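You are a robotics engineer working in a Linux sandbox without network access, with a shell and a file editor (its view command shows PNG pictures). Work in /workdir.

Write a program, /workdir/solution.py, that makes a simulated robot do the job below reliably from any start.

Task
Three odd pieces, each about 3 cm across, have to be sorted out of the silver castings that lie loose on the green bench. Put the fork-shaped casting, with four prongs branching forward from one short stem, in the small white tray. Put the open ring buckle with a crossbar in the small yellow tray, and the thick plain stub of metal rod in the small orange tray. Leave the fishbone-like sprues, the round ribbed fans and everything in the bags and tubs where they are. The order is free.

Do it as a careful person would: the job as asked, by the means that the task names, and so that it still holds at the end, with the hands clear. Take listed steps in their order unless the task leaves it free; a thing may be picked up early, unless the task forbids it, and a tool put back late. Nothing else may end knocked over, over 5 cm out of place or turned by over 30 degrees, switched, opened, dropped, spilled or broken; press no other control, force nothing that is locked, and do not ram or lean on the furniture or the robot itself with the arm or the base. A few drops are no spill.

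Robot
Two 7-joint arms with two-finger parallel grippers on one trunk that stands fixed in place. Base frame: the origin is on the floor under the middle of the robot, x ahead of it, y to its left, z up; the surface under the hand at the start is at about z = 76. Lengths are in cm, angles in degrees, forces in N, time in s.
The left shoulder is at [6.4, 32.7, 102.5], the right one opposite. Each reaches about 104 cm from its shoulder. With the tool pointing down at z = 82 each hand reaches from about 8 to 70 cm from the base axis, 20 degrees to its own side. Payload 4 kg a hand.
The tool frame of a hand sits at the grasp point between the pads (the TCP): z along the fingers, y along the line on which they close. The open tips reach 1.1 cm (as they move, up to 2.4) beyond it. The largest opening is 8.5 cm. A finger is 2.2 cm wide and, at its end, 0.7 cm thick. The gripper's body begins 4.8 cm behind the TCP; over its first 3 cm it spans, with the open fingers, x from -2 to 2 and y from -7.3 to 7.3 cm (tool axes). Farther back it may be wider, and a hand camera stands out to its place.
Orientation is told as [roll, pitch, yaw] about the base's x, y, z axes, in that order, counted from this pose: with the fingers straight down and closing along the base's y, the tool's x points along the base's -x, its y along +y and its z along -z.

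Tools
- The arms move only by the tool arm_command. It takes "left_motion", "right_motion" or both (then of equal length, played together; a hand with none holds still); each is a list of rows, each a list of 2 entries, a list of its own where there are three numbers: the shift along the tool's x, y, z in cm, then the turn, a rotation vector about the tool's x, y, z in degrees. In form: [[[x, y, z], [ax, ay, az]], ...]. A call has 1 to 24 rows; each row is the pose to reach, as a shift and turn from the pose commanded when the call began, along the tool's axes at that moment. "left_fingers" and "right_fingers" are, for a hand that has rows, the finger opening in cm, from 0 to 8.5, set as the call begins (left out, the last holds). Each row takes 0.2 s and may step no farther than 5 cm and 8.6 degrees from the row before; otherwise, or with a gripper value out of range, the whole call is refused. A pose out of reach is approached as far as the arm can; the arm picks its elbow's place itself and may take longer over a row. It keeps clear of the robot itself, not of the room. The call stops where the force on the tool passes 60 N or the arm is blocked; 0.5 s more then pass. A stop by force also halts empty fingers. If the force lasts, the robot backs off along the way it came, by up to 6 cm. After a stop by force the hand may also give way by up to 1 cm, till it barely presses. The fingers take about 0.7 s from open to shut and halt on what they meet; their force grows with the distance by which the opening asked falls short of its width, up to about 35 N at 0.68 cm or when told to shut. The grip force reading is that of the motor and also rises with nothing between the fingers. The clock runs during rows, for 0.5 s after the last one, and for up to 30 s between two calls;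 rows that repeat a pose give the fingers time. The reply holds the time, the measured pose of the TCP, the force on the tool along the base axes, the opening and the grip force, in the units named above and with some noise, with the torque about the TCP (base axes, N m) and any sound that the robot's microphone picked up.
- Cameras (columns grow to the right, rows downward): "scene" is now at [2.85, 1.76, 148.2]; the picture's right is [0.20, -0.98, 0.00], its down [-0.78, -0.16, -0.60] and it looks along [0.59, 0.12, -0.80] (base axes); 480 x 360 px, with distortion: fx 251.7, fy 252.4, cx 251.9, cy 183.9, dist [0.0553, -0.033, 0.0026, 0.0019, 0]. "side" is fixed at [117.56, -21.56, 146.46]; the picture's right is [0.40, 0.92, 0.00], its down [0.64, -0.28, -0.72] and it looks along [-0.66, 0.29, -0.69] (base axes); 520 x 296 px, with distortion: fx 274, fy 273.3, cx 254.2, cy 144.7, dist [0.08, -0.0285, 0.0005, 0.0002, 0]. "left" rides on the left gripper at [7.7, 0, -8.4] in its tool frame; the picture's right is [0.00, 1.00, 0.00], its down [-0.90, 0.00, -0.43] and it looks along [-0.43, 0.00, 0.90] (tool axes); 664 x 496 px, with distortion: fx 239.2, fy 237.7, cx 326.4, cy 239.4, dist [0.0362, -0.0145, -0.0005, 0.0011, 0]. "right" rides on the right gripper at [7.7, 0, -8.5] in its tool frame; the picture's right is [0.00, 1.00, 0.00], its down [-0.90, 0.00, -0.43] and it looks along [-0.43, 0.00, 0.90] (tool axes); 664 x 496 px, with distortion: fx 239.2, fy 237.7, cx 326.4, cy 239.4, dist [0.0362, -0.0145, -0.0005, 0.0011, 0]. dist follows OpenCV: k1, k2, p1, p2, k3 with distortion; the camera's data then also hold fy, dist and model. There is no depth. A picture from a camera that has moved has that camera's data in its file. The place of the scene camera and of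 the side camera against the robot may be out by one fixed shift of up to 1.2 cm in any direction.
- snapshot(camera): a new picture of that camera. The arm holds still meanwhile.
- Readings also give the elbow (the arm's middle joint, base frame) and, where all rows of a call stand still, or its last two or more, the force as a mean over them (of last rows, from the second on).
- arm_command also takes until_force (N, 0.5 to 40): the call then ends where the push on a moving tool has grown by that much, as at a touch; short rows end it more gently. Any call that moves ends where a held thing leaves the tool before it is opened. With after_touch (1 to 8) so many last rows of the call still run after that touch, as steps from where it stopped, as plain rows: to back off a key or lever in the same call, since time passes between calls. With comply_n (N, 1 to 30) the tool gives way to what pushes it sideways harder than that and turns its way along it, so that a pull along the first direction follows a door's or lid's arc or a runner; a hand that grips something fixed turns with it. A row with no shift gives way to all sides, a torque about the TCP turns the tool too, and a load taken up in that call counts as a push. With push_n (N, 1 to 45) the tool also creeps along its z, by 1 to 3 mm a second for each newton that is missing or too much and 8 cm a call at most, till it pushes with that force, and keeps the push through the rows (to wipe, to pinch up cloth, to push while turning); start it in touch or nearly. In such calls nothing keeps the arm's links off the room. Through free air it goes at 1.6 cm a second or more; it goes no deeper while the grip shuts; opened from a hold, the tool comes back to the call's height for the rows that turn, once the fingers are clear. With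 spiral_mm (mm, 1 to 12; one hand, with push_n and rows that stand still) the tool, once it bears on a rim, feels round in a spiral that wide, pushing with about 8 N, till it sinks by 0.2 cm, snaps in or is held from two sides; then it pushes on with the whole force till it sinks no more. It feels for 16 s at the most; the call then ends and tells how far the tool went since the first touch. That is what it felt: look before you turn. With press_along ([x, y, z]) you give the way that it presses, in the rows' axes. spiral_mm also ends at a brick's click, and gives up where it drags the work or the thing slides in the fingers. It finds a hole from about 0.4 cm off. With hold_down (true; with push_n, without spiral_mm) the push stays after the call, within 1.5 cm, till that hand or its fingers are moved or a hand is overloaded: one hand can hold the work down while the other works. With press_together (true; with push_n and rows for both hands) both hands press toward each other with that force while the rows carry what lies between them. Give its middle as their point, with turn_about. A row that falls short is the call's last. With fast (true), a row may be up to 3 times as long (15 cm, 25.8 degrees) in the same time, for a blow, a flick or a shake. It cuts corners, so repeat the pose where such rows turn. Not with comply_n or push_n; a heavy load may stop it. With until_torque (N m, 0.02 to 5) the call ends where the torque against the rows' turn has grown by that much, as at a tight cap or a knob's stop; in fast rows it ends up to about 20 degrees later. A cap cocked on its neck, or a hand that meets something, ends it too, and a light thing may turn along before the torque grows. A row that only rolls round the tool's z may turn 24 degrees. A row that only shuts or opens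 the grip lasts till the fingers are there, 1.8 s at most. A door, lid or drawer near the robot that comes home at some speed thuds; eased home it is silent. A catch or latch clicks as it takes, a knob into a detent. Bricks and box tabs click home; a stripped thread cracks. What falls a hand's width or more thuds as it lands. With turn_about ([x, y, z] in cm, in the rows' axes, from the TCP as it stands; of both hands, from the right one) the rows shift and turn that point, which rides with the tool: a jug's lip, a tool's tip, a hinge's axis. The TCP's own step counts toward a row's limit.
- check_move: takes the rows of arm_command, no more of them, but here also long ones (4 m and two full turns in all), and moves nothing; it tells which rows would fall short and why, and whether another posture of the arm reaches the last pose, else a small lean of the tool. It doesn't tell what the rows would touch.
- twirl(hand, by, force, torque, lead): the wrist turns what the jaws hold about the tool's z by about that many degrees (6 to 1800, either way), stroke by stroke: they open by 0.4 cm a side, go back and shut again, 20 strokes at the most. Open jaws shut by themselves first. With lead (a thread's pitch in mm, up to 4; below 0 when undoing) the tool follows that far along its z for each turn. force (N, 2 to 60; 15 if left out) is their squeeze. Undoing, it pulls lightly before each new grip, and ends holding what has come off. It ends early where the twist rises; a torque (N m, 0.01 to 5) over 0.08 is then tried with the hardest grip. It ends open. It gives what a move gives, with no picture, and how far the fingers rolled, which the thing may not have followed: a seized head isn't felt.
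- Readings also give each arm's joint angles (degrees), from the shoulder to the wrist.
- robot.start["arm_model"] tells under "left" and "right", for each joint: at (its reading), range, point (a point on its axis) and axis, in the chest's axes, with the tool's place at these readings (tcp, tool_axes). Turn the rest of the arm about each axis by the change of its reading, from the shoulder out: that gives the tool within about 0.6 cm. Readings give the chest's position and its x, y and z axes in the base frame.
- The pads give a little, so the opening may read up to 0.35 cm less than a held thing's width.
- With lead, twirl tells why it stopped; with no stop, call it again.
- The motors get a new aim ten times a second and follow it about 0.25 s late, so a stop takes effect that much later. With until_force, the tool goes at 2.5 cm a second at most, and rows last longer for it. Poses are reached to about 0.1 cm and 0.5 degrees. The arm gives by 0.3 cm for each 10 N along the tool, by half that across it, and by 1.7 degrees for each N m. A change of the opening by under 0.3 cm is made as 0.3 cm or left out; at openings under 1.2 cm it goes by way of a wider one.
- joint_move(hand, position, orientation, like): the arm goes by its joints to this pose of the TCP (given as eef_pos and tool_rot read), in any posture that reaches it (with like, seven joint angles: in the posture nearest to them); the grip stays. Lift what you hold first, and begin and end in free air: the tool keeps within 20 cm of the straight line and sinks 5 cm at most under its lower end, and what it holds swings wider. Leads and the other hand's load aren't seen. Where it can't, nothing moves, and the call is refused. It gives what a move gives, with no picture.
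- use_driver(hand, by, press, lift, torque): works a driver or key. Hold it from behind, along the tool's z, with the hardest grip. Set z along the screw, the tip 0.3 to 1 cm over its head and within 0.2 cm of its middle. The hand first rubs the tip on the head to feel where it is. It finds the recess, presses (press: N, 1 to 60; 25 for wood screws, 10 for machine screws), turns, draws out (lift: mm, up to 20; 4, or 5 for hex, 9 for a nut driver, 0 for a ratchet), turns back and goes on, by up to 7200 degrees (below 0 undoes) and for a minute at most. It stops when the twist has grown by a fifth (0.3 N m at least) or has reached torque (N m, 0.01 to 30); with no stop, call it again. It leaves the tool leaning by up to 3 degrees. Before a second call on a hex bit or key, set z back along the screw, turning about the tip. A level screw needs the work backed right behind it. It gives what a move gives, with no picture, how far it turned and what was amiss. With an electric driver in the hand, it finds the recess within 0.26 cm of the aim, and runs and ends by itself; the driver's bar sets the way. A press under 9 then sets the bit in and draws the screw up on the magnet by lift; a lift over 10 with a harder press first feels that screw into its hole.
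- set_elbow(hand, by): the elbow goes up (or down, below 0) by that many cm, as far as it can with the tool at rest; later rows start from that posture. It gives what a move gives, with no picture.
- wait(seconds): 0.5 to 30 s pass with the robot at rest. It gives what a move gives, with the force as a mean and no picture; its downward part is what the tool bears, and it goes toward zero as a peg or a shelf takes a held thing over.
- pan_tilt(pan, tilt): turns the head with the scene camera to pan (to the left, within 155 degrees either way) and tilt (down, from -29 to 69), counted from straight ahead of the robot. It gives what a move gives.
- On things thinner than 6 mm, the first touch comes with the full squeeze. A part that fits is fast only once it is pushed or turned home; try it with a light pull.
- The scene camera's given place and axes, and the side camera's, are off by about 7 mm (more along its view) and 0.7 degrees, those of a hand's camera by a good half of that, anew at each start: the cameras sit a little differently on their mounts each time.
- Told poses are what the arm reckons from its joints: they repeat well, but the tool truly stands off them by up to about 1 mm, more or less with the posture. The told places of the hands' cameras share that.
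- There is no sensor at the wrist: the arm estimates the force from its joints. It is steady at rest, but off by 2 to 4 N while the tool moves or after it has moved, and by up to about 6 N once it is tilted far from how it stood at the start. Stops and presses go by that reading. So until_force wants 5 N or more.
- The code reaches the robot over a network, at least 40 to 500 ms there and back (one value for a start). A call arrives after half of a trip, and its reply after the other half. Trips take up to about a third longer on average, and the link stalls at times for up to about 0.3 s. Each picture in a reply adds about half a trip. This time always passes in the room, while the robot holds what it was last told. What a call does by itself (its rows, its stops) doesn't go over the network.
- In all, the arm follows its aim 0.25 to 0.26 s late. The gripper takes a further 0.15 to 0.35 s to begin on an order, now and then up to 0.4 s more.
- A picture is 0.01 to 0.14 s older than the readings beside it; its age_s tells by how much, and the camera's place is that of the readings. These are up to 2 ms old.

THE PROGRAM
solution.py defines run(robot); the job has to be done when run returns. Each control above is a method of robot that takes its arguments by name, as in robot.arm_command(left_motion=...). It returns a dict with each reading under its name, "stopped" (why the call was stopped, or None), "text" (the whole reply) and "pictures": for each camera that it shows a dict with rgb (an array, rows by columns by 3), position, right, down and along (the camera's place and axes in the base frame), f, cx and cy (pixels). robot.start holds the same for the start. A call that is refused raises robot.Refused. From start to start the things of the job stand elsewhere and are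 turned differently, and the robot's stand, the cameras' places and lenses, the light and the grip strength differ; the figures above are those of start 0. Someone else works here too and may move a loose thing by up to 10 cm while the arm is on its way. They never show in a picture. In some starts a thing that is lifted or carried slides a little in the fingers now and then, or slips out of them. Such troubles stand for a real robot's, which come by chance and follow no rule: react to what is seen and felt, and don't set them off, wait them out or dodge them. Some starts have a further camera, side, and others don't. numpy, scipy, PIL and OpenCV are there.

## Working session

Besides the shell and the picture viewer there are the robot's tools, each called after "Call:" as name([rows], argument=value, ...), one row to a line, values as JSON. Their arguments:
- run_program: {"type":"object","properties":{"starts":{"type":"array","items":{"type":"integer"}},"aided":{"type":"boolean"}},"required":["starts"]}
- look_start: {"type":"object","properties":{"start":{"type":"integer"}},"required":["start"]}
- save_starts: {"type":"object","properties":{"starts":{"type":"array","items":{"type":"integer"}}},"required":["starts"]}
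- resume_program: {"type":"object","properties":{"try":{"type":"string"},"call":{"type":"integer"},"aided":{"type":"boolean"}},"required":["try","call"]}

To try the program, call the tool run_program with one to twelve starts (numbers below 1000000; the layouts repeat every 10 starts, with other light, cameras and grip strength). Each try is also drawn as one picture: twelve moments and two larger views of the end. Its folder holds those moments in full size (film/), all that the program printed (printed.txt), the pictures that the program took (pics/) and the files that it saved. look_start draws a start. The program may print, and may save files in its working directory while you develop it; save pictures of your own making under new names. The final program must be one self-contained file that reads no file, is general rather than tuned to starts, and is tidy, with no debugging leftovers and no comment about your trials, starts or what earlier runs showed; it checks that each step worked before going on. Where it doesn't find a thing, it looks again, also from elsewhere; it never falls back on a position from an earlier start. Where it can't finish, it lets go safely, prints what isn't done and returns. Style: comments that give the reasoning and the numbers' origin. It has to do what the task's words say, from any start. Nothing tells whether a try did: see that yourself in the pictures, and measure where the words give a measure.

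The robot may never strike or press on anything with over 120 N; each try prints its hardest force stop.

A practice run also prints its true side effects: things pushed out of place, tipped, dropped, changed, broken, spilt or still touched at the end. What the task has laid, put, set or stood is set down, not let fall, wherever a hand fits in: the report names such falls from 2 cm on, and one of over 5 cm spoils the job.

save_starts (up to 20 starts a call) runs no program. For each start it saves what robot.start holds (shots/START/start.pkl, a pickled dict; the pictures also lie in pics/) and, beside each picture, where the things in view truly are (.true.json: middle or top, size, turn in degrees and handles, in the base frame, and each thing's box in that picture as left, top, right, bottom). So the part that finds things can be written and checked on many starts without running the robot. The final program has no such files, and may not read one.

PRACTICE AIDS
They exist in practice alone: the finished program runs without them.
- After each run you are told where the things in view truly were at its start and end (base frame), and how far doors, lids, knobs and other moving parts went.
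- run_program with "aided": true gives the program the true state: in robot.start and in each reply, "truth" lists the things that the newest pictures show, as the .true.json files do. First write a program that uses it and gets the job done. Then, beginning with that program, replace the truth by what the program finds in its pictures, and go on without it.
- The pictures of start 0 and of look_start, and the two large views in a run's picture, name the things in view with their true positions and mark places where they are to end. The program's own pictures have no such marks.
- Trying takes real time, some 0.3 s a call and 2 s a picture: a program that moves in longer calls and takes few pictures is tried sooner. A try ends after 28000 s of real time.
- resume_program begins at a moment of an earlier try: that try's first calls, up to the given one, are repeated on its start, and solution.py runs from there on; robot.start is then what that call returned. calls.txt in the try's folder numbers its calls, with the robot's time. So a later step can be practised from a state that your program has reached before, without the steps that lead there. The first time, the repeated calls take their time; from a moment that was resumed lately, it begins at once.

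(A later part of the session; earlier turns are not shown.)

```bash
cd /workdir; for s in 1 4; do echo == $s; cut -c1-150 runs/005_start$s/printed.txt | grep -v ^jm; done
```

```text
== 1
TRIAL four-prong sprue (0, 0, 1.1, -0.12, 0.25) hd 12.0 [69.7, -8.4, 76.2] -168.0
  down  z78.37 Fz3.3 w2.75 g0.0 [69.7, -8.4, 76.2] y-168.0 t0 
  close z78.40 Fz4.2 w1.8 g17.0 [69.7, -8.5, 76.2] y-163.0 t0 
  lift  z79.78 Fz1.0 w1.8 g17.7 [69.6, -8.4, 77.5] y-163.0 t0 
  hold  z79.93 Fz-0.9 w1.8 g17.1 [69.1, -8.5, 77.7] y-163.0 t0 
  done  z79.82 Fz0.4 w2.81 g0.0 [69.0, -8.5, 76.2] y-163.0 t0 
TRIAL four-prong sprue (1, 0, 1.1, -0.12, 0.25) hd 107.0 [69.0, -8.5, 76.2] -163.0
  down  z78.28 Fz3.9 w3.51 g0.5 [69.0, -8.5, 76.2] y-163.0 t0 
  close z78.38 Fz4.8 w2.52 g17.6 [69.0, -8.5, 76.2] y-163.0 t0 
  lift  z79.62 Fz-0.7 w2.52 g17.8 [69.1, -8.7, 77.4] y-163.0 t0 
  hold  z79.81 Fz1.6 w2.52 g17.9 [69.8, -8.4, 77.6] y-163.0 t0 
  done  z79.85 Fz0.6 w3.51 g0.0 [69.8, -8.6, 76.2] y-162.0 t0 
TRIAL four-prong sprue (0, 0, 1.1, -0.12, 9) hd 18.0 [69.8, -8.6, 76.2] -162.0
  down  z78.38 Fz3.3 w2.81 g0.1 [69.8, -8.6, 76.2] y-162.0 t0 
  close z78.44 Fz4.5 w1.8 g37.0 [69.8, -8.7, 76.2] y-164.0 t1 
  lift  z79.67 Fz-1.3 w1.8 g36.8 [69.7, -8.4, 77.4] y-164.0 t1 
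  hold  z79.93 Fz1.5 w1.8 g37.0 [69.1, -8.5, 77.7] y-163.0 t1 
  done  z79.86 Fz0.7 w2.75 g0.0 [69.1, -8.5, 76.2] y-164.0 t0 
TRIAL four-prong sprue (0, 0, 1.1, 0.12, 0.25) hd 16.0 [69.1, -8.5, 76.2] -164.0
  down  z78.51 Fz1.7 w2.75 g0.1 [69.1, -8.5, 76.2] y-164.0 t0 
  close z78.50 Fz1.6 w1.77 g4.0 [69.1, -8.4, 76.2] y-163.0 t0 
  lift  z80.03 Fz-0.3 w1.77 g2.9 [69.2, -8.6, 77.7] y-163.0 t0 
  done  z81.50 Fz-0.2 w2.84 g0.1 [69.1, -8.5, 76.2] y-163.0 t0 
TRIAL four-prong sprue (0, 8, 0.5, -0.12, 0.25) hd 17.0 [69.1, -8.5, 76.2] -163.0
  down  z78.46 Fz4.3 w2.84 g0.0 [69.1, -8.5, 76.2] y-163.0 t0 
  close z78.53 Fz4.1 w1.77 g12.7 [69.1, -8.5, 76.2] y-162.0 t0 
  lift  z79.74 Fz-1.7 w1.77 g13.7 [69.0, -8.5, 77.4] y-162.0 t1 
  hold  z79.94 Fz0.3 w1.77 g13.2 [69.1, -8.6, 77.6] y-162.0 t0 
  done  z80.11 Fz0.6 w2.81 g0.1 [69.1, -8.6, 76.2] y-162.0 t0 
TRIAL four-prong sprue (1, 8, 0.5, -0.12, 0.25) hd 108.0 [69.1, -8.6, 76.2] -162.0
  down  z78.42 Fz4.3 w3.51 g0.5 [69.1, -8.6, 76.2] y-162.0 t0 
  close z78.50 Fz6.4 w2.49 g18.2 [69.1, -8.6, 76.2] y-162.0 t1 
  lift  z79.74 Fz0.0 w2.49 g35.8 [69.1, -8.5, 77.4] y-162.0 t1 
  hold  z80.01 Fz2.1 w2.49 g36.0 [69.8, -8.3, 77.7] y-162.0 t1 
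  done  z79.95 Fz-0.8 w3.48 g0.1 [69.6, -8.3, 76.2] y-162.0 t0 
TRIAL four-prong sprue (0, 17, 0.3, -0.12, 0.25) hd 18.0 [69.6, -8.3, 76.2] -162.0
  down  z78.58 Fz3.1 w2.75 g0.1 [69.6, -8.3, 76.2] y-162.0 t0 
  close z78.62 Fz3.0 w1.77 g2.6 [69.5, -8.2, 76.2] y-160.0 t0 
  lift  z79.91 Fz-1.2 w1.77 g2.5 [69.6, -8.4, 77.4] y-160.0 t0 
  done  z81.34 Fz1.0 w2.84 g0.1 [69.6, -8.4, 76.2] y-160.0 t0 
TRIAL four-prong sprue (0, 17, 0.6, -0.12, 0.25) hd 20.0 [69.6, -8.4, 76.2] -160.0
  down  z78.59 Fz2.3 w2.84 g0.1 [69.6, -8.4, 76.2] y-160.0 t0 
  close z78.61 Fz2.3 w1.77 g3.1 [69.5, -8.3, 76.2] y-158.0 t0 
  lift  z80.00 Fz-0.4 w1.77 g2.7 [69.6, -8.5, 77.6] y-158.0 t0 
  done  z81.48 Fz-0.5 w2.81 g0.0 [69.6, -8.5, 76.2] y-159.0 t0 
TRIAL four-prong sprue (1, 17, 0.3, -0.12, 0.25) hd -69.0 [69.6, -8.5, 76.2] -159.0
  down  z78.51 Fz2.7 w3.51 g0.2 [69.6, -8.5, 76.2] y-159.0 t0 
  close z78.56 Fz2.4 w3.28 g2.8 [69.7, -8.5, 76.2] y-159.0 t0 
  lift  z79.92 Fz-1.7 w2.49 g35.1 [69.6, -8.6, 77.5] y-159.0 t1 
  hold  z80.08 Fz0.0 w2.35 g0.0 [69.6, -8.6, 76.2] y-158.0 t0 
  done  z79.92 Fz-0.8 w3.48 g0.1 [69.6, -8.6, 76.2] y-158.0 t0 
TRIAL four-prong sprue (0, 17, 0.3, -0.12, 0.15) hd 22.0 [69.6, -8.6, 76.2] -158.0
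  down  z78.56 Fz6.5 w2.81 g0.0 [69.6, -8.6, 76.2] y-158.0 t0 
  close z78.61 Fz6.0 w1.8 g0.0 [69.6, -8.6, 76.2] y-158.0 t0 
  lift  z79.92 Fz-0.9 w1.8 g0.1 [69.6, -8.6, 76.2] y-158.0 t0 
  done  z81.37 Fz-1.1 w2.81 g0.2 [69.6, -8.6, 76.2] y-158.0 t0 
TRIAL four-prong sprue (0, 17, 0.3, -0.12, 9) hd 22.0 [69.6, -8.6, 76.2] -158.0
  down  z78.58 Fz5.2 w2.81 g0.0 [69.6, -8.6, 76.2] y-158.0 t0 
  close z78.63 Fz6.3 w1.77 g37.1 [69.6, -8.6, 76.2] y-158.0 t0 
  lift  z79.87 Fz-1.4 w1.77 g15.3 [69.5, -8.6, 77.4] y-158.0 t0 
  hold  z80.06 Fz-0.8 w0.0 g27.8 [66.9, -9.1, 76.2] y-175.0 t0 STOP and): the held thing left the tool;
  done  z80.08 Fz1.1 w2.81 g0.0 [66.9, -9.1, 76.2] y-175.0 t0 
TRIAL four-prong sprue (0, 28, 0.25, -0.12, 0.25) hd 5.0 [66.9, -9.1, 76.2] -175.0
  down  z78.60 Fz3.8 w2.81 g0.0 [66.9, -9.1, 76.2] y-175.0 t0 
  close z78.65 Fz5.3 w1.77 g25.1 [66.9, -9.1, 76.2] y-174.0 t0 
  lift  z79.88 Fz0.5 w1.68 g0.0 [66.9, -9.1, 76.2] y-174.0 t0 STOP and): the held thing left the tool;
  done  z81.43 Fz-2.0 w2.75 g0.1 [66.9, -9.1, 76.2] y-174.0 t0 
real 382 in calls 381 calls 110
== 4
TRIAL ring buckle (0, 0, 1.1, -0.12, 0.25) hd -28.0 [74.3, -18.0, 76.2] 152.0
  down  z78.35 Fz0.7 w2.89 g0.1 [74.3, -18.0, 76.2] y152.0 t0 
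  close z78.44 Fz0.7 w1.71 g6.1 [74.2, -18.0, 76.2] y168.0 t1 STOP and): the held thing left the tool;
  lift  z79.79 Fz-0.7 w1.71 g6.8 [74.2, -18.0, 77.6] y168.0 t1 
  hold  z79.91 Fz-1.5 w1.71 g6.0 [73.3, -17.9, 77.7] y168.0 t1 
  done  z79.88 Fz-0.6 w2.85 g0.1 [73.2, -17.9, 76.2] y168.0 t0 
TRIAL ring buckle (1, 0, 1.1, -0.12, 0.25) hd 78.0 [73.2, -17.9, 76.2] 168.0
  down  z78.30 Fz0.7 w3.38 g0.9 [73.2, -17.9, 76.2] y168.0 t0 
  close z78.39 Fz1.8 w2.36 g17.7 [73.1, -17.9, 76.2] y168.0 t0 
  lift  z79.64 Fz-0.3 w2.36 g17.7 [73.1, -17.9, 77.5] y168.0 t1 
  hold  z79.80 Fz-1.5 w2.36 g17.9 [73.1, -18.0, 77.6] y168.0 t0 
  done  z79.92 Fz-0.8 w3.34 g0.0 [73.3, -18.0, 76.2] y168.0 t0 
TRIAL ring buckle (0, 0, 1.1, -0.12, 9) hd -12.0 [73.3, -18.0, 76.2] 168.0
  down  z78.35 Fz0.9 w2.96 g0.5 [73.3, -18.0, 76.2] y168.0 t0 
  close z78.40 Fz2.5 w1.71 g28.7 [73.2, -18.0, 76.3] y-177.0 t2 
  lift  z79.66 Fz-1.5 w1.71 g28.5 [73.2, -18.0, 77.5] y-177.0 t2 
  hold  z79.91 Fz-0.9 w1.71 g29.2 [73.3, -18.0, 77.8] y-177.0 t2 
  done  z79.82 Fz-1.7 w2.93 g0.1 [73.2, -18.0, 76.2] y-177.0 t0 
TRIAL ring buckle (0, 0, 1.1, 0.12, 0.25) hd 3.0 [73.2, -18.0, 76.2] -177.0
  down  z78.47 Fz0.4 w2.93 g0.1 [73.2, -18.0, 76.2] y-177.0 t0 
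  close z78.52 Fz-0.3 w1.71 g0.5 [73.2, -18.1, 76.2] y-164.0 t0 
  lift  z79.91 Fz-1.2 w1.71 g0.1 [73.2, -18.1, 76.2] y-163.0 t0 
  done  z81.44 Fz-0.8 w2.93 g0.0 [73.2, -18.1, 76.2] y-163.0 t0 
TRIAL ring buckle (0, 8, 0.5, -0.12, 0.25) hd 17.0 [73.2, -18.1, 76.2] -163.0
  down  z78.48 Fz4.1 w2.93 g0.0 [73.2, -18.1, 76.2] y-163.0 t0 
  close z78.55 Fz3.8 w1.71 g12.8 [73.0, -18.0, 76.2] y-147.0 t1 
  lift  z79.79 Fz-1.6 w1.71 g13.4 [73.1, -18.2, 77.4] y-147.0 t0 
  hold  z80.02 Fz0.3 w1.71 g13.2 [73.1, -17.9, 77.7] y-147.0 t1 
  done  z80.02 Fz-2.1 w2.93 g0.1 [73.1, -18.0, 76.2] y-146.0 t0 
TRIAL ring buckle (1, 8, 0.5, -0.12, 0.25) hd -56.0 [73.1, -18.0, 76.2] -146.0
  down  z78.45 Fz1.8 w3.31 g0.3 [73.1, -18.0, 76.2] y-146.0 t0 
  close z78.52 Fz2.6 w2.32 g17.1 [73.1, -18.0, 76.2] y-146.0 t0 
  lift  z79.78 Fz-1.1 w2.32 g16.8 [73.0, -18.0, 77.5] y-146.0 t0 
  hold  z79.97 Fz-1.1 w2.32 g17.4 [73.3, -18.1, 77.6] y-147.0 t0 
  done  z80.03 Fz-2.4 w3.31 g0.1 [73.3, -18.0, 76.2] y-146.0 t0 
TRIAL ring buckle (0, 17, 0.3, -0.12, 0.25) hd 34.0 [73.3, -18.0, 76.2] -146.0
  down  z78.55 Fz2.2 w2.93 g0.0 [73.3, -18.0, 76.2] y-146.0 t0 
  close z78.62 Fz5.2 w1.71 g10.8 [73.2, -18.1, 76.2] y-132.0 t0 
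  lift  z79.87 Fz-1.0 w1.71 g11.1 [73.3, -18.0, 77.5] y-132.0 t1 
  hold  z80.13 Fz-0.3 w1.71 g10.7 [73.3, -18.0, 77.7] y-132.0 t0 
  done  z79.99 Fz-0.9 w2.93 g0.1 [73.2, -18.0, 76.2] y-132.0 t0 
TRIAL ring buckle (0, 17, 0.6, -0.12, 0.25) hd 48.0 [73.2, -18.0, 76.2] -132.0
  down  z78.57 Fz1.6 w2.93 g0.1 [73.2, -18.0, 76.2] y-132.0 t0 
  close z78.63 Fz3.5 w1.82 g1.9 [73.2, -18.0, 76.2] y-130.0 t0 
  lift  z80.00 Fz-1.5 w1.71 g0.1 [73.2, -18.0, 76.2] y-127.0 t0 
  done  z81.40 Fz-0.4 w2.93 g0.0 [73.2, -18.0, 76.2] y-127.0 t0 
TRIAL ring buckle (1, 17, 0.3, -0.12, 0.25) hd -37.0 [73.2, -18.0, 76.2] -127.0
  down  z78.53 Fz3.5 w3.34 g0.6 [73.2, -18.0, 76.2] y-127.0 t0 
  close z78.59 Fz3.6 w2.36 g18.0 [73.3, -18.0, 76.3] y-129.0 t5 
  lift  z79.89 Fz-2.0 w2.36 g17.6 [73.3, -18.1, 77.6] y-129.0 t5 
  hold  z80.00 Fz-0.1 w2.36 g17.9 [73.5, -18.0, 77.7] y-129.0 t5 
  done  z80.11 Fz-1.7 w3.34 g0.1 [73.4, -18.0, 76.2] y-131.0 t0 
TRIAL ring buckle (0, 17, 0.3, -0.12, 0.15) hd 49.0 [73.4, -18.0, 76.2] -131.0
  down  z78.57 Fz3.0 w2.96 g0.1 [73.4, -18.0, 76.2] y-131.0 t0 
  close z78.62 Fz2.8 w1.86 g1.1 [73.4, -18.0, 76.2] y-130.0 t0 
  lift  z79.90 Fz-1.9 w1.82 g0.0 [73.3, -18.1, 76.2] y-127.0 t0 
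  done  z81.34 Fz-0.8 w2.96 g0.1 [73.3, -18.1, 76.2] y-127.0 t0 
TRIAL ring buckle (0, 17, 0.3, -0.12, 9) hd 53.0 [73.3, -18.1, 76.2] -127.0
  down  z78.56 Fz3.0 w2.96 g0.6 [73.3, -18.1, 76.2] y-127.0 t0 
  close z78.62 Fz2.8 w1.71 g29.2 [73.4, -18.1, 76.2] y-112.0 t2 
  lift  z79.87 Fz-2.8 w1.71 g28.4 [73.2, -17.9, 77.5] y-112.0 t2 
  hold  z80.07 Fz-0.3 w1.71 g28.9 [73.3, -17.9, 77.7] y-112.0 t2 
  done  z80.16 Fz-1.9 w2.89 g0.0 [73.3, -17.9, 76.2] y-112.0 t0 
TRIAL ring buckle (0, 28, 0.25, -0.12, 0.25) hd 68.0 [73.3, -17.9, 76.2] -112.0
  down  z78.57 Fz2.2 w2.89 g0.1 [73.3, -17.9, 76.2] y-112.0 t0 
  close z78.64 Fz4.7 w1.79 g13.0 [73.3, -17.9, 76.2] y-109.0 t0 
  lift  z79.87 Fz-0.3 w1.71 g11.6 [73.4, -17.6, 77.4] y-104.0 t1 
  hold  z80.07 Fz-0.4 w1.71 g11.3 [73.5, -17.9, 77.6] y-104.0 t0 
  done  z80.14 Fz-2.1 w2.93 g0.0 [73.4, -17.7, 76.2] y-104.0 t0 
real 460 in calls 459 calls 116
```

```bash
cd /workdir; ls; cat lab.py; cat exp1.py; cat logwrap.py
```

```text
exp1.py
exp2.py
lab.py
logwrap.py
pics
runs
shots
solution.py
start0
view
import numpy as np, cv2, pickle
from scipy.spatial.transform import Rotation as Rot
from scipy.optimize import least_squares
R0=np.diag([-1.,1,-1])
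class View:
    def __init__(s,pic,err=np.zeros(6)):
        s.rgb=pic['rgb']; s.p0=np.array(pic['position'],float)
        A=np.array([pic['right'],pic['down'],pic['along']],float).T
        u,_,v=np.linalg.svd(A); s.R0=u@v
        s.K=np.array([[pic['f'],0,pic['cx']],[0,pic.get('fy',pic['f']),pic['cy']],[0,0,1]]); s.d=np.array(pic['dist'],float)
        s.set(err)
    def set(s,e):
        s.p=s.p0+s.R0@e[:3]; s.R=s.R0@Rot.from_rotvec(e[3:6],degrees=True).as_matrix()
    def project(s,P):
        c=(np.asarray(P)-s.p)@s.R; z=np.maximum(c[...,2],1e-3); x=c[...,0]/z; y=c[...,1]/z
        r=np.minimum(x*x+y*y,4); k1,k2,p1,p2,k3=s.d; g=1+r*(k1+r*(k2+r*k3))
        u=(x*g+2*p1*x*y+p2*(r+2*x*x))*s.K[0,0]+s.K[0,2]; v=(y*g+p1*(r+2*y*y)+2*p2*x*y)*s.K[1,1]+s.K[1,2]
        return np.stack([u,v],-1)
    def norm(s,uv):
        n=cv2.undistortPointsIter(np.asarray(uv,float).reshape(-1,1,2),s.K,s.d,None,None,(3,20,1e-6))[:,0]
        return np.c_[n,np.ones(len(n))]
    def ortho(s,x0,x1,y0,y1,res,z,img=None):
        X,Y=np.meshgrid(np.arange(x0,x1,res),np.arange(y0,y1,res),indexing='ij')
        uv=s.project(np.stack([X,Y,np.full_like(X,z)],-1)).astype(np.float32)
        return cv2.remap(s.rgb if img is None else img,uv[...,0],uv[...,1],cv2.INTER_CUBIC),uv
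def calib(views,verbose=True):
    sift=cv2.SIFT_create(1500); F=[]
    for v in views:
        o,uv=v.ortho(30,100,-45,40,.1,76.5)
        g=cv2.cvtColor(o,cv2.COLOR_RGB2GRAY)
        m=cv2.erode(cv2.morphologyEx((o.max(2)>60).astype(np.uint8),cv2.MORPH_CLOSE,np.ones((7,7))),np.ones((13,13)))
        k,d=sift.detectAndCompute(g,m)
        xy=np.array([q.pt[::-1] for q in k])*.1+[30,-45]
        F.append((xy,d,v.norm(v.project(np.c_[xy,np.full(len(xy),76.5)]))))
    M=[]
    for i in range(len(views)):
        for j in range(i):
            mask=(np.linalg.norm(F[i][0][:,None]-F[j][0][None],axis=2)<3.5).astype(np.uint8)
            mm=cv2.BFMatcher().knnMatch(F[i][1],F[j][1],2,mask)
            g=[(m[0].queryIdx,m[0].trainIdx) for m in mm if len(m)==2 and m[0].distance<.7*m[1].distance and m[0].distance<250]
            if len(g)>5:
                g=np.array(g); M.append((i,j,F[i][2][g[:,0]],F[j][2][g[:,1]]))
    def tri(e):
        for v in views: v.set(e)
        out=[];Ps=[]
        for i,j,a,b in M:
            A=a@views[i].R.T;B=b@views[j].R.T; A/=np.linalg.norm(A,axis=1)[:,None];B/=np.linalg.norm(B,axis=1)[:,None]
            t=views[j].p-views[i].p; n=np.cross(A,B); nn=np.linalg.norm(n,axis=1)+1e-9
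            la=np.einsum('ij,ij->i',np.cross(t,B),n)/nn**2
            out.append(n@t/nn); Ps.append(views[i].p+A*la[:,None])
        return np.concatenate(out),np.concatenate(Ps)
    f=lambda e:np.r_[tri(e)[0]/.05,e[:3]/.4,e[3:]/.4]
    r=least_squares(f,np.zeros(6),loss='soft_l1')
    r=least_squares(f,r.x,loss='cauchy')
    d,P=tri(r.x)
    if verbose: print('n',len(d),'pairs',len(M),'e',r.x.round(2),'med',np.median(abs(d)).round(3),'z pct',np.percentile(P[abs(d)<.08,2],[2,5,10,25,50]).round(2), 'sd',np.sqrt(np.diag(np.linalg.inv(r.jac.T@r.jac))).round(3))
    return r.x
import numpy as np
from scipy.spatial.transform import Rotation as Rot
R0=np.diag([-1.,1,-1])
def axes(q): return Rot.from_euler('ZY',[q[3],-q[4]],degrees=True).as_matrix()@np.diag([1.,-1,-1])
def tip(w): return 1.1+np.sqrt(5.75**2-(3.7-(8.54-w)/2)**2)-4.4
S={'left':np.array([6,33,102.5]),'right':np.array([6,-33,102.5])}
class A:
    def __init__(s,robot):
        s.r=robot; s.last=robot.start; s.h={'left':-180,'right':180}
    def frame(s,h): return np.array(s.last[h+'_eef_pos']),Rot.from_euler('xyz',s.last[h+'_tool_rot'],degrees=True).as_matrix()@R0
    def pose(s,h):
        p,R=s.frame(h); hd=np.degrees(np.arctan2(R[1,0],R[0,0])); hd=s.h[h]+(hd-s.h[h]+180)%360-180
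        return np.r_[p,hd,np.degrees(np.arcsin(R[2,0]))]
    def show(s,tag,h):
        l=s.last; print(tag,h,l['time_s'],s.pose(h).round(2),'F',l[h+'_force'],'w',l[h+'_grip_width'],l[h+'_grasp_force'],l[h+'_joint angles'],l['stopped'],[x for x in l['text'].split('\n') if ':' not in x or not any(k in x.split(':')[0] for k in('left','right','time','chest','head'))])
    def go(s,h,q,step=4,fingers=None,tag='go',hold=0,**kw):
        q0=s.pose(h); q=np.array(q,float); d=q-q0
        n=int(max(1,np.ceil(np.linalg.norm(d[:3])/step),np.ceil(np.linalg.norm(d[3:])/7.5)))
        way=[q0+d*k/n for k in range(1,n+1)]+[q]*hold
        while way:
            pc,Rc=s.frame(h); part,way=way[:24],way[24:]
            rows=[[(Rc.T@(w[:3]-pc)).tolist(),Rot.from_matrix(Rc.T@axes(w)).as_rotvec(degrees=True).tolist()] for w in part]
            k={h+'_motion':rows}
            if fingers is not None: k[h+'_fingers']=fingers
            s.last=s.r.arm_command(**k,**kw); s.h[h]=part[-1][3]
            s.show(tag+str(q.round(2)),h)
            if s.last['stopped']: break
    def jm(s,h,q,like):
        try:
            s.last=s.r.joint_move(hand=h,position=list(map(float,q[:3])),orientation=Rot.from_matrix(axes(q)@R0).as_euler('xyz',degrees=True).tolist(),like=like); s.h[h]=q[3]
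            s.show('jm',h)
        except s.r.Refused as e:
            print('refused',e); s.go(h,q)
def run(robot):
    a=A(robot); snap=lambda c:robot.snapshot(camera=c)
    a.jm('left',[38,42,106,-90,0],[-10,10,0,90,0,80,90])
    a.jm('right',[55,-2,100,90,0],[30,35,0,65,0,80,55]); snap('right')
    a.go('right',[44,2,97,0,25]); snap('right')
    a.go('right',[66,-12,97,0,25]); snap('right')
    a.go('right',[40,-42,104,0,10])
    a.go('left',[52,5,102,-90,0]); snap('left')
    a.go('left',[42,20,99,0,25]); snap('left')
    a.go('left',[74,38,100,0,25]); snap('left')
    a.go('left',[68,10,97,0,25]); r=snap('left')
    trays=sorted([np.array(t['centre']) for t in robot.start['truth'] if t['name']=='sorting tray'],key=lambda p:p[1])
    h='left'
    def pitch(xy,hd,z=83):
        for th in range(0,45):
            q=np.r_[xy,z,hd,th]
            if np.linalg.norm(q[:3]-31*axes(q)[:,2]-S[h])<71.5: return th
        return 99
    for name,tray,wd in (('runner stub',0,(.9,3)),('ring buckle',1,(2,2.4)),('four-prong sprue',2,(1.9,2.6))):
        t=[t for t in r['truth'] if t['name']==name][0]; c=np.array(t['centre']); print(t)
        opts=[(pitch(c[:2],hd)+(8 if k%2 else 0),(hd+180)%360-180,wd[k%2]) for k in range(4) for hd in [t['yaw']+90*k]]
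        opts=[o for o in opts if abs(o[1]+15)<100]
        _,hd,w=min(opts); th=pitch(c[:2],hd); op=w+1.0
        if name.startswith('four') and w<2: c[:2]-=.5*np.array([np.cos(np.radians(t['yaw'])),np.sin(np.radians(t['yaw']))])
        R=axes([0,0,0,hd,th]); low=R@[-1.1,0,tip(w)]; mid=R@[-1.1*min(1,th/25)*.7,0,tip(w)]
        g=np.r_[c[:2]-mid[:2],76-low[2],hd,th]; z=np.r_[R[:,2],0,0]; up=np.array([0,0,1.,0,0])
        a.go(h,g-z*17,fingers=op); a.go(h,g-z*5); r=snap(h)
        a.go(h,g-z*.6,step=1.5); a.go(h,g+z*.5,step=.08,until_force=6,tag='touch')
        q=a.pose(h); print('tip height',q[2]+(R@[-1.1,0,tip(op)])[2]-76)
        a.go(h,q+up*.12,tag='back'); snap(h)
        a.go(h,a.pose(h),fingers=0,tag='close'); snap(h)
        a.go(h,a.pose(h)+up*4.3,step=1,tag='lift'); r=snap(h); print([t for t in r['truth'] if t['name']==name])
        c=trays[tray].copy(); 
        if tray<2: c[0]-=1.5
        hd=np.degrees(np.arctan2(*(c-S[h])[1::-1])); th=pitch(c[:2],hd); R=axes([0,0,0,hd,th]); low=R@[-1.1,0,tip(w)]
        p=np.r_[c[:2]-low[:2],76-low[2],hd,th]
        if tray==2: 
            a.go(h,np.r_[trays[0][:2]+[-20,19],p[2]+4.4,0,0],step=2,tag='via'); a.go(h,np.r_[trays[0][:2]+[-33,21],p[2]+4.4,0,0],step=2,tag='via')
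        a.go(h,p+up*4.4,step=2,tag='carry'); r=snap(h); print([t for t in r['truth'] if t['name']==name])
        a.go(h,p+up*1.2,step=1); a.go(h,p,step=.1,until_force=6,tag='floor')
        q=a.pose(h); print('tip height',q[2]+low[2]-76)
        a.go(h,q+up*.1,fingers=min(8.5,a.last[h+'_grip_width']+1),hold=3,tag='open')
        a.go(h,a.pose(h)+up*5,step=1.5,tag='rise'); r=snap(h)
        q=a.pose(h); a.go(h,np.r_[q[:3]+[-5,0,13],0,25],fingers=8.5); r=snap(h); print([t for t in r['truth'] if t['name']==name])


# ---- development only: record every call ----
_run = run
def run(robot):
    import pickle, time
    log = [('start', {}, robot.start, 0)]
    class Tap:
        start = robot.start
        Refused = robot.Refused
        def __getattr__(self, name):
            def call(**kw):
                t = time.time()
                r = getattr(robot, name)(**kw)
                log.append((name, kw, r, time.time() - t))
                return r
            return call
    t0 = time.time()
    try:
        _run(Tap())
    finally:
        print('real', round(time.time() - t0), 'in calls', round(sum(l[3] for l in log)), 'calls', len(log))
        pickle.dump(log, open('log.pkl', 'wb'))
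```

```bash
cd /workdir; cat exp2.py; ls runs runs/*; ls view | head -80
```

```text
import numpy as np
from scipy.spatial.transform import Rotation as Rot
R0=np.diag([-1.,1,-1])
def axes(q): return Rot.from_euler('ZY',[q[3],-q[4]],degrees=True).as_matrix()@np.diag([1.,-1,-1])
def tip(w): return 1.1+np.sqrt(5.75**2-(3.7-(8.54-w)/2)**2)-4.4
S={'left':np.array([6,33,102.5]),'right':np.array([6,-33,102.5])}
class A:
    def __init__(s,robot):
        s.r=robot; s.last=robot.start; s.h={'left':-180,'right':180}
    def frame(s,h): return np.array(s.last[h+'_eef_pos']),Rot.from_euler('xyz',s.last[h+'_tool_rot'],degrees=True).as_matrix()@R0
    def pose(s,h):
        p,R=s.frame(h); hd=np.degrees(np.arctan2(R[1,0],R[0,0])); hd=s.h[h]+(hd-s.h[h]+180)%360-180
        return np.r_[p,hd,np.degrees(np.arcsin(R[2,0]))]
    def show(s,tag,h):
        l=s.last; print(tag,h,l['time_s'],s.pose(h).round(2),'F',l[h+'_force'],'w',l[h+'_grip_width'],l[h+'_grasp_force'],l[h+'_joint angles'],l['stopped'],[x for x in l['text'].split('\n') if ':' not in x or not any(k in x.split(':')[0] for k in('left','right','time','chest','head'))])
    def go(s,h,q,step=4,fingers=None,tag='go',hold=0,**kw):
        q0=s.pose(h); q=np.array(q,float); d=q-q0
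        n=int(max(1,np.ceil(np.linalg.norm(d[:3])/step),np.ceil(np.linalg.norm(d[3:])/7.5)))
        way=[q0+d*k/n for k in range(1,n+1)]+[q]*hold
        while way:
            pc,Rc=s.frame(h); part,way=way[:24],way[24:]
            rows=[[(Rc.T@(w[:3]-pc)).tolist(),Rot.from_matrix(Rc.T@axes(w)).as_rotvec(degrees=True).tolist()] for w in part]
            k={h+'_motion':rows}
            if fingers is not None: k[h+'_fingers']=fingers
            s.last=s.r.arm_command(**k,**kw); s.h[h]=part[-1][3]
            if s.last['stopped']: break
    def jm(s,h,q,like):
        try:
            s.last=s.r.joint_move(hand=h,position=list(map(float,q[:3])),orientation=Rot.from_matrix(axes(q)@R0).as_euler('xyz',degrees=True).tolist(),like=like); s.h[h]=q[3]
            s.show('jm',h)
        except s.r.Refused as e:
            print('refused',e); s.go(h,q)

def run(robot):
    a=A(robot); h='right'
    a.jm('left',[38,42,106,-90,0],[-10,10,0,90,0,80,90])
    a.jm('right',[60,-12,98,0,15],[30,35,0,65,0,60,-25]); r=robot.snapshot(camera=h)
    T={t['name']:t for t in r['truth']}
    name=min(('ring buckle','four-prong sprue'),key=lambda n:T[n]['centre'][1])
    def truth(): return [t for t in a.last['truth'] if t['name']==name][0]
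    def st(): t=truth(); l=a.last; return f"z{a.pose(h)[2]:.2f} Fz{l[h+'_force'][2]} w{l[h+'_grip_width']} g{l[h+'_grasp_force']} {t['centre']} y{t['yaw']} t{t['tilt']} {'STOP '+l['stopped'][25:60] if l['stopped'] else ''}"
    a.last['truth']=r['truth']
    up=np.array([0,0,1.,0,0]); home=np.array(T[name]['centre'][:2])+([0,0] if name[0]=='f' else [-1,0])
    # axis (0 across, 1 along), pitch, d from low corner, edge height, squeeze
    trials=[(0,0,1.1,-.12,.25),(1,0,1.1,-.12,.25),(0,0,1.1,-.12,9),(0,0,1.1,.12,.25),(0,8,.5,-.12,.25),(1,8,.5,-.12,.25),(0,17,.3,-.12,.25),(0,17,.6,-.12,.25),(1,17,.3,-.12,.25),(0,17,.3,-.12,.15),(0,17,.3,-.12,9),(0,28,.25,-.12,.25)]
    for ax,th,d,eh,sq in trials:
        t=truth(); c=np.array(t['centre'][:2]); w=((2,2.4) if name[0]=='r' else (1.9,2.6))[ax]
        hd=(t['yaw']+90*ax-20+90)%180-90+20
        if name[0]=='f' and ax==0: c-=.6*np.array([np.cos(np.radians(t['yaw'])),np.sin(np.radians(t['yaw']))])
        R=axes([0,0,0,hd,th]); low=R@[-1.1,0,tip(w+.9)]; mid=R@[-1.1+d,0,tip(w)]
        g=np.r_[c-mid[:2],76-low[2]+eh,hd,th]
        print('TRIAL',name,(ax,th,d,eh,sq),'hd',hd,t['centre'],t['yaw'])
        if np.linalg.norm(a.pose(h)[:2]-g[:2])>3 or abs(a.pose(h)[3]-hd)>20:
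            if a.pose(h)[2]<84: a.go(h,a.pose(h)+up*4)
            a.go(h,g+up*6,fingers=w+.9)
        a.go(h,g+up*1.2,fingers=w+.9,step=2); a.go(h,g,step=.4); print('  down ',st())
        q=a.pose(h); a.last=robot.arm_command(right_motion=[[[0,0,0],[0,0,0]]],right_fingers=max(0,w-sq)); print('  close',st())
        a.go(h,q+up*1.5,step=.7); print('  lift ',st())
        if a.last[h+'_grasp_force']>3 and a.last[h+'_grip_width']>.5:
            hd2=20+((90 if ax else 0) if False else 0)
            e=np.r_[home+q[:2]-c,q[2]+1.5,hd,th]
            a.go(h,e+[1.5,1,1,0,0],step=2,hold=6); a.go(h,e,step=2); print('  hold ',st())
            a.go(h,e-up*1.4,step=.7)
        a.last=robot.arm_command(right_motion=[[[0,0,0],[0,0,0]]],right_fingers=w+.9)
        a.go(h,a.pose(h)+up*1.5,step=2); print('  done ',st())
        if abs(truth()['centre'][0]-home[0])+abs(truth()['centre'][1]-home[1])>5 or truth()['centre'][2]>76.3: print('lost'); break
runs:
002_start0
003_start0
003_start8
004_start0
004_start3
005_start1
005_start11
005_start14
005_start4

runs/002_start0:
calls.txt
film
film.png
pics
printed.txt
solution.py

runs/003_start0:
calls.txt
film
film.png
log.pkl
pics
printed.txt
solution.py

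runs/003_start8:
calls.txt
film
film.png
log.pkl
pics
printed.txt
solution.py

runs/004_start0:
calls.txt
film
film.png
log.pkl
pics
printed.txt
solution.py

runs/004_start3:
calls.txt
film
film.png
log.pkl
pics
printed.txt
solution.py

runs/005_start1:
calls.txt
film
film.png
log.pkl
pics
printed.txt
solution.py

runs/005_start11:
calls.txt
film
film.png
log.pkl
pics
printed.txt
solution.py

runs/005_start14:
calls.txt
film
film.png
log.pkl
pics
printed.txt
solution.py

runs/005_start4:
calls.txt
film
film.png
log.pkl
pics
printed.txt
solution.py
a.png
c0.png
c8.png
d0.png
d8.png
g.png
h.png
left0.png
left1.png
o.png
o0.png
o8.png
right0.png
right1.png
scene.png
tips.png
```

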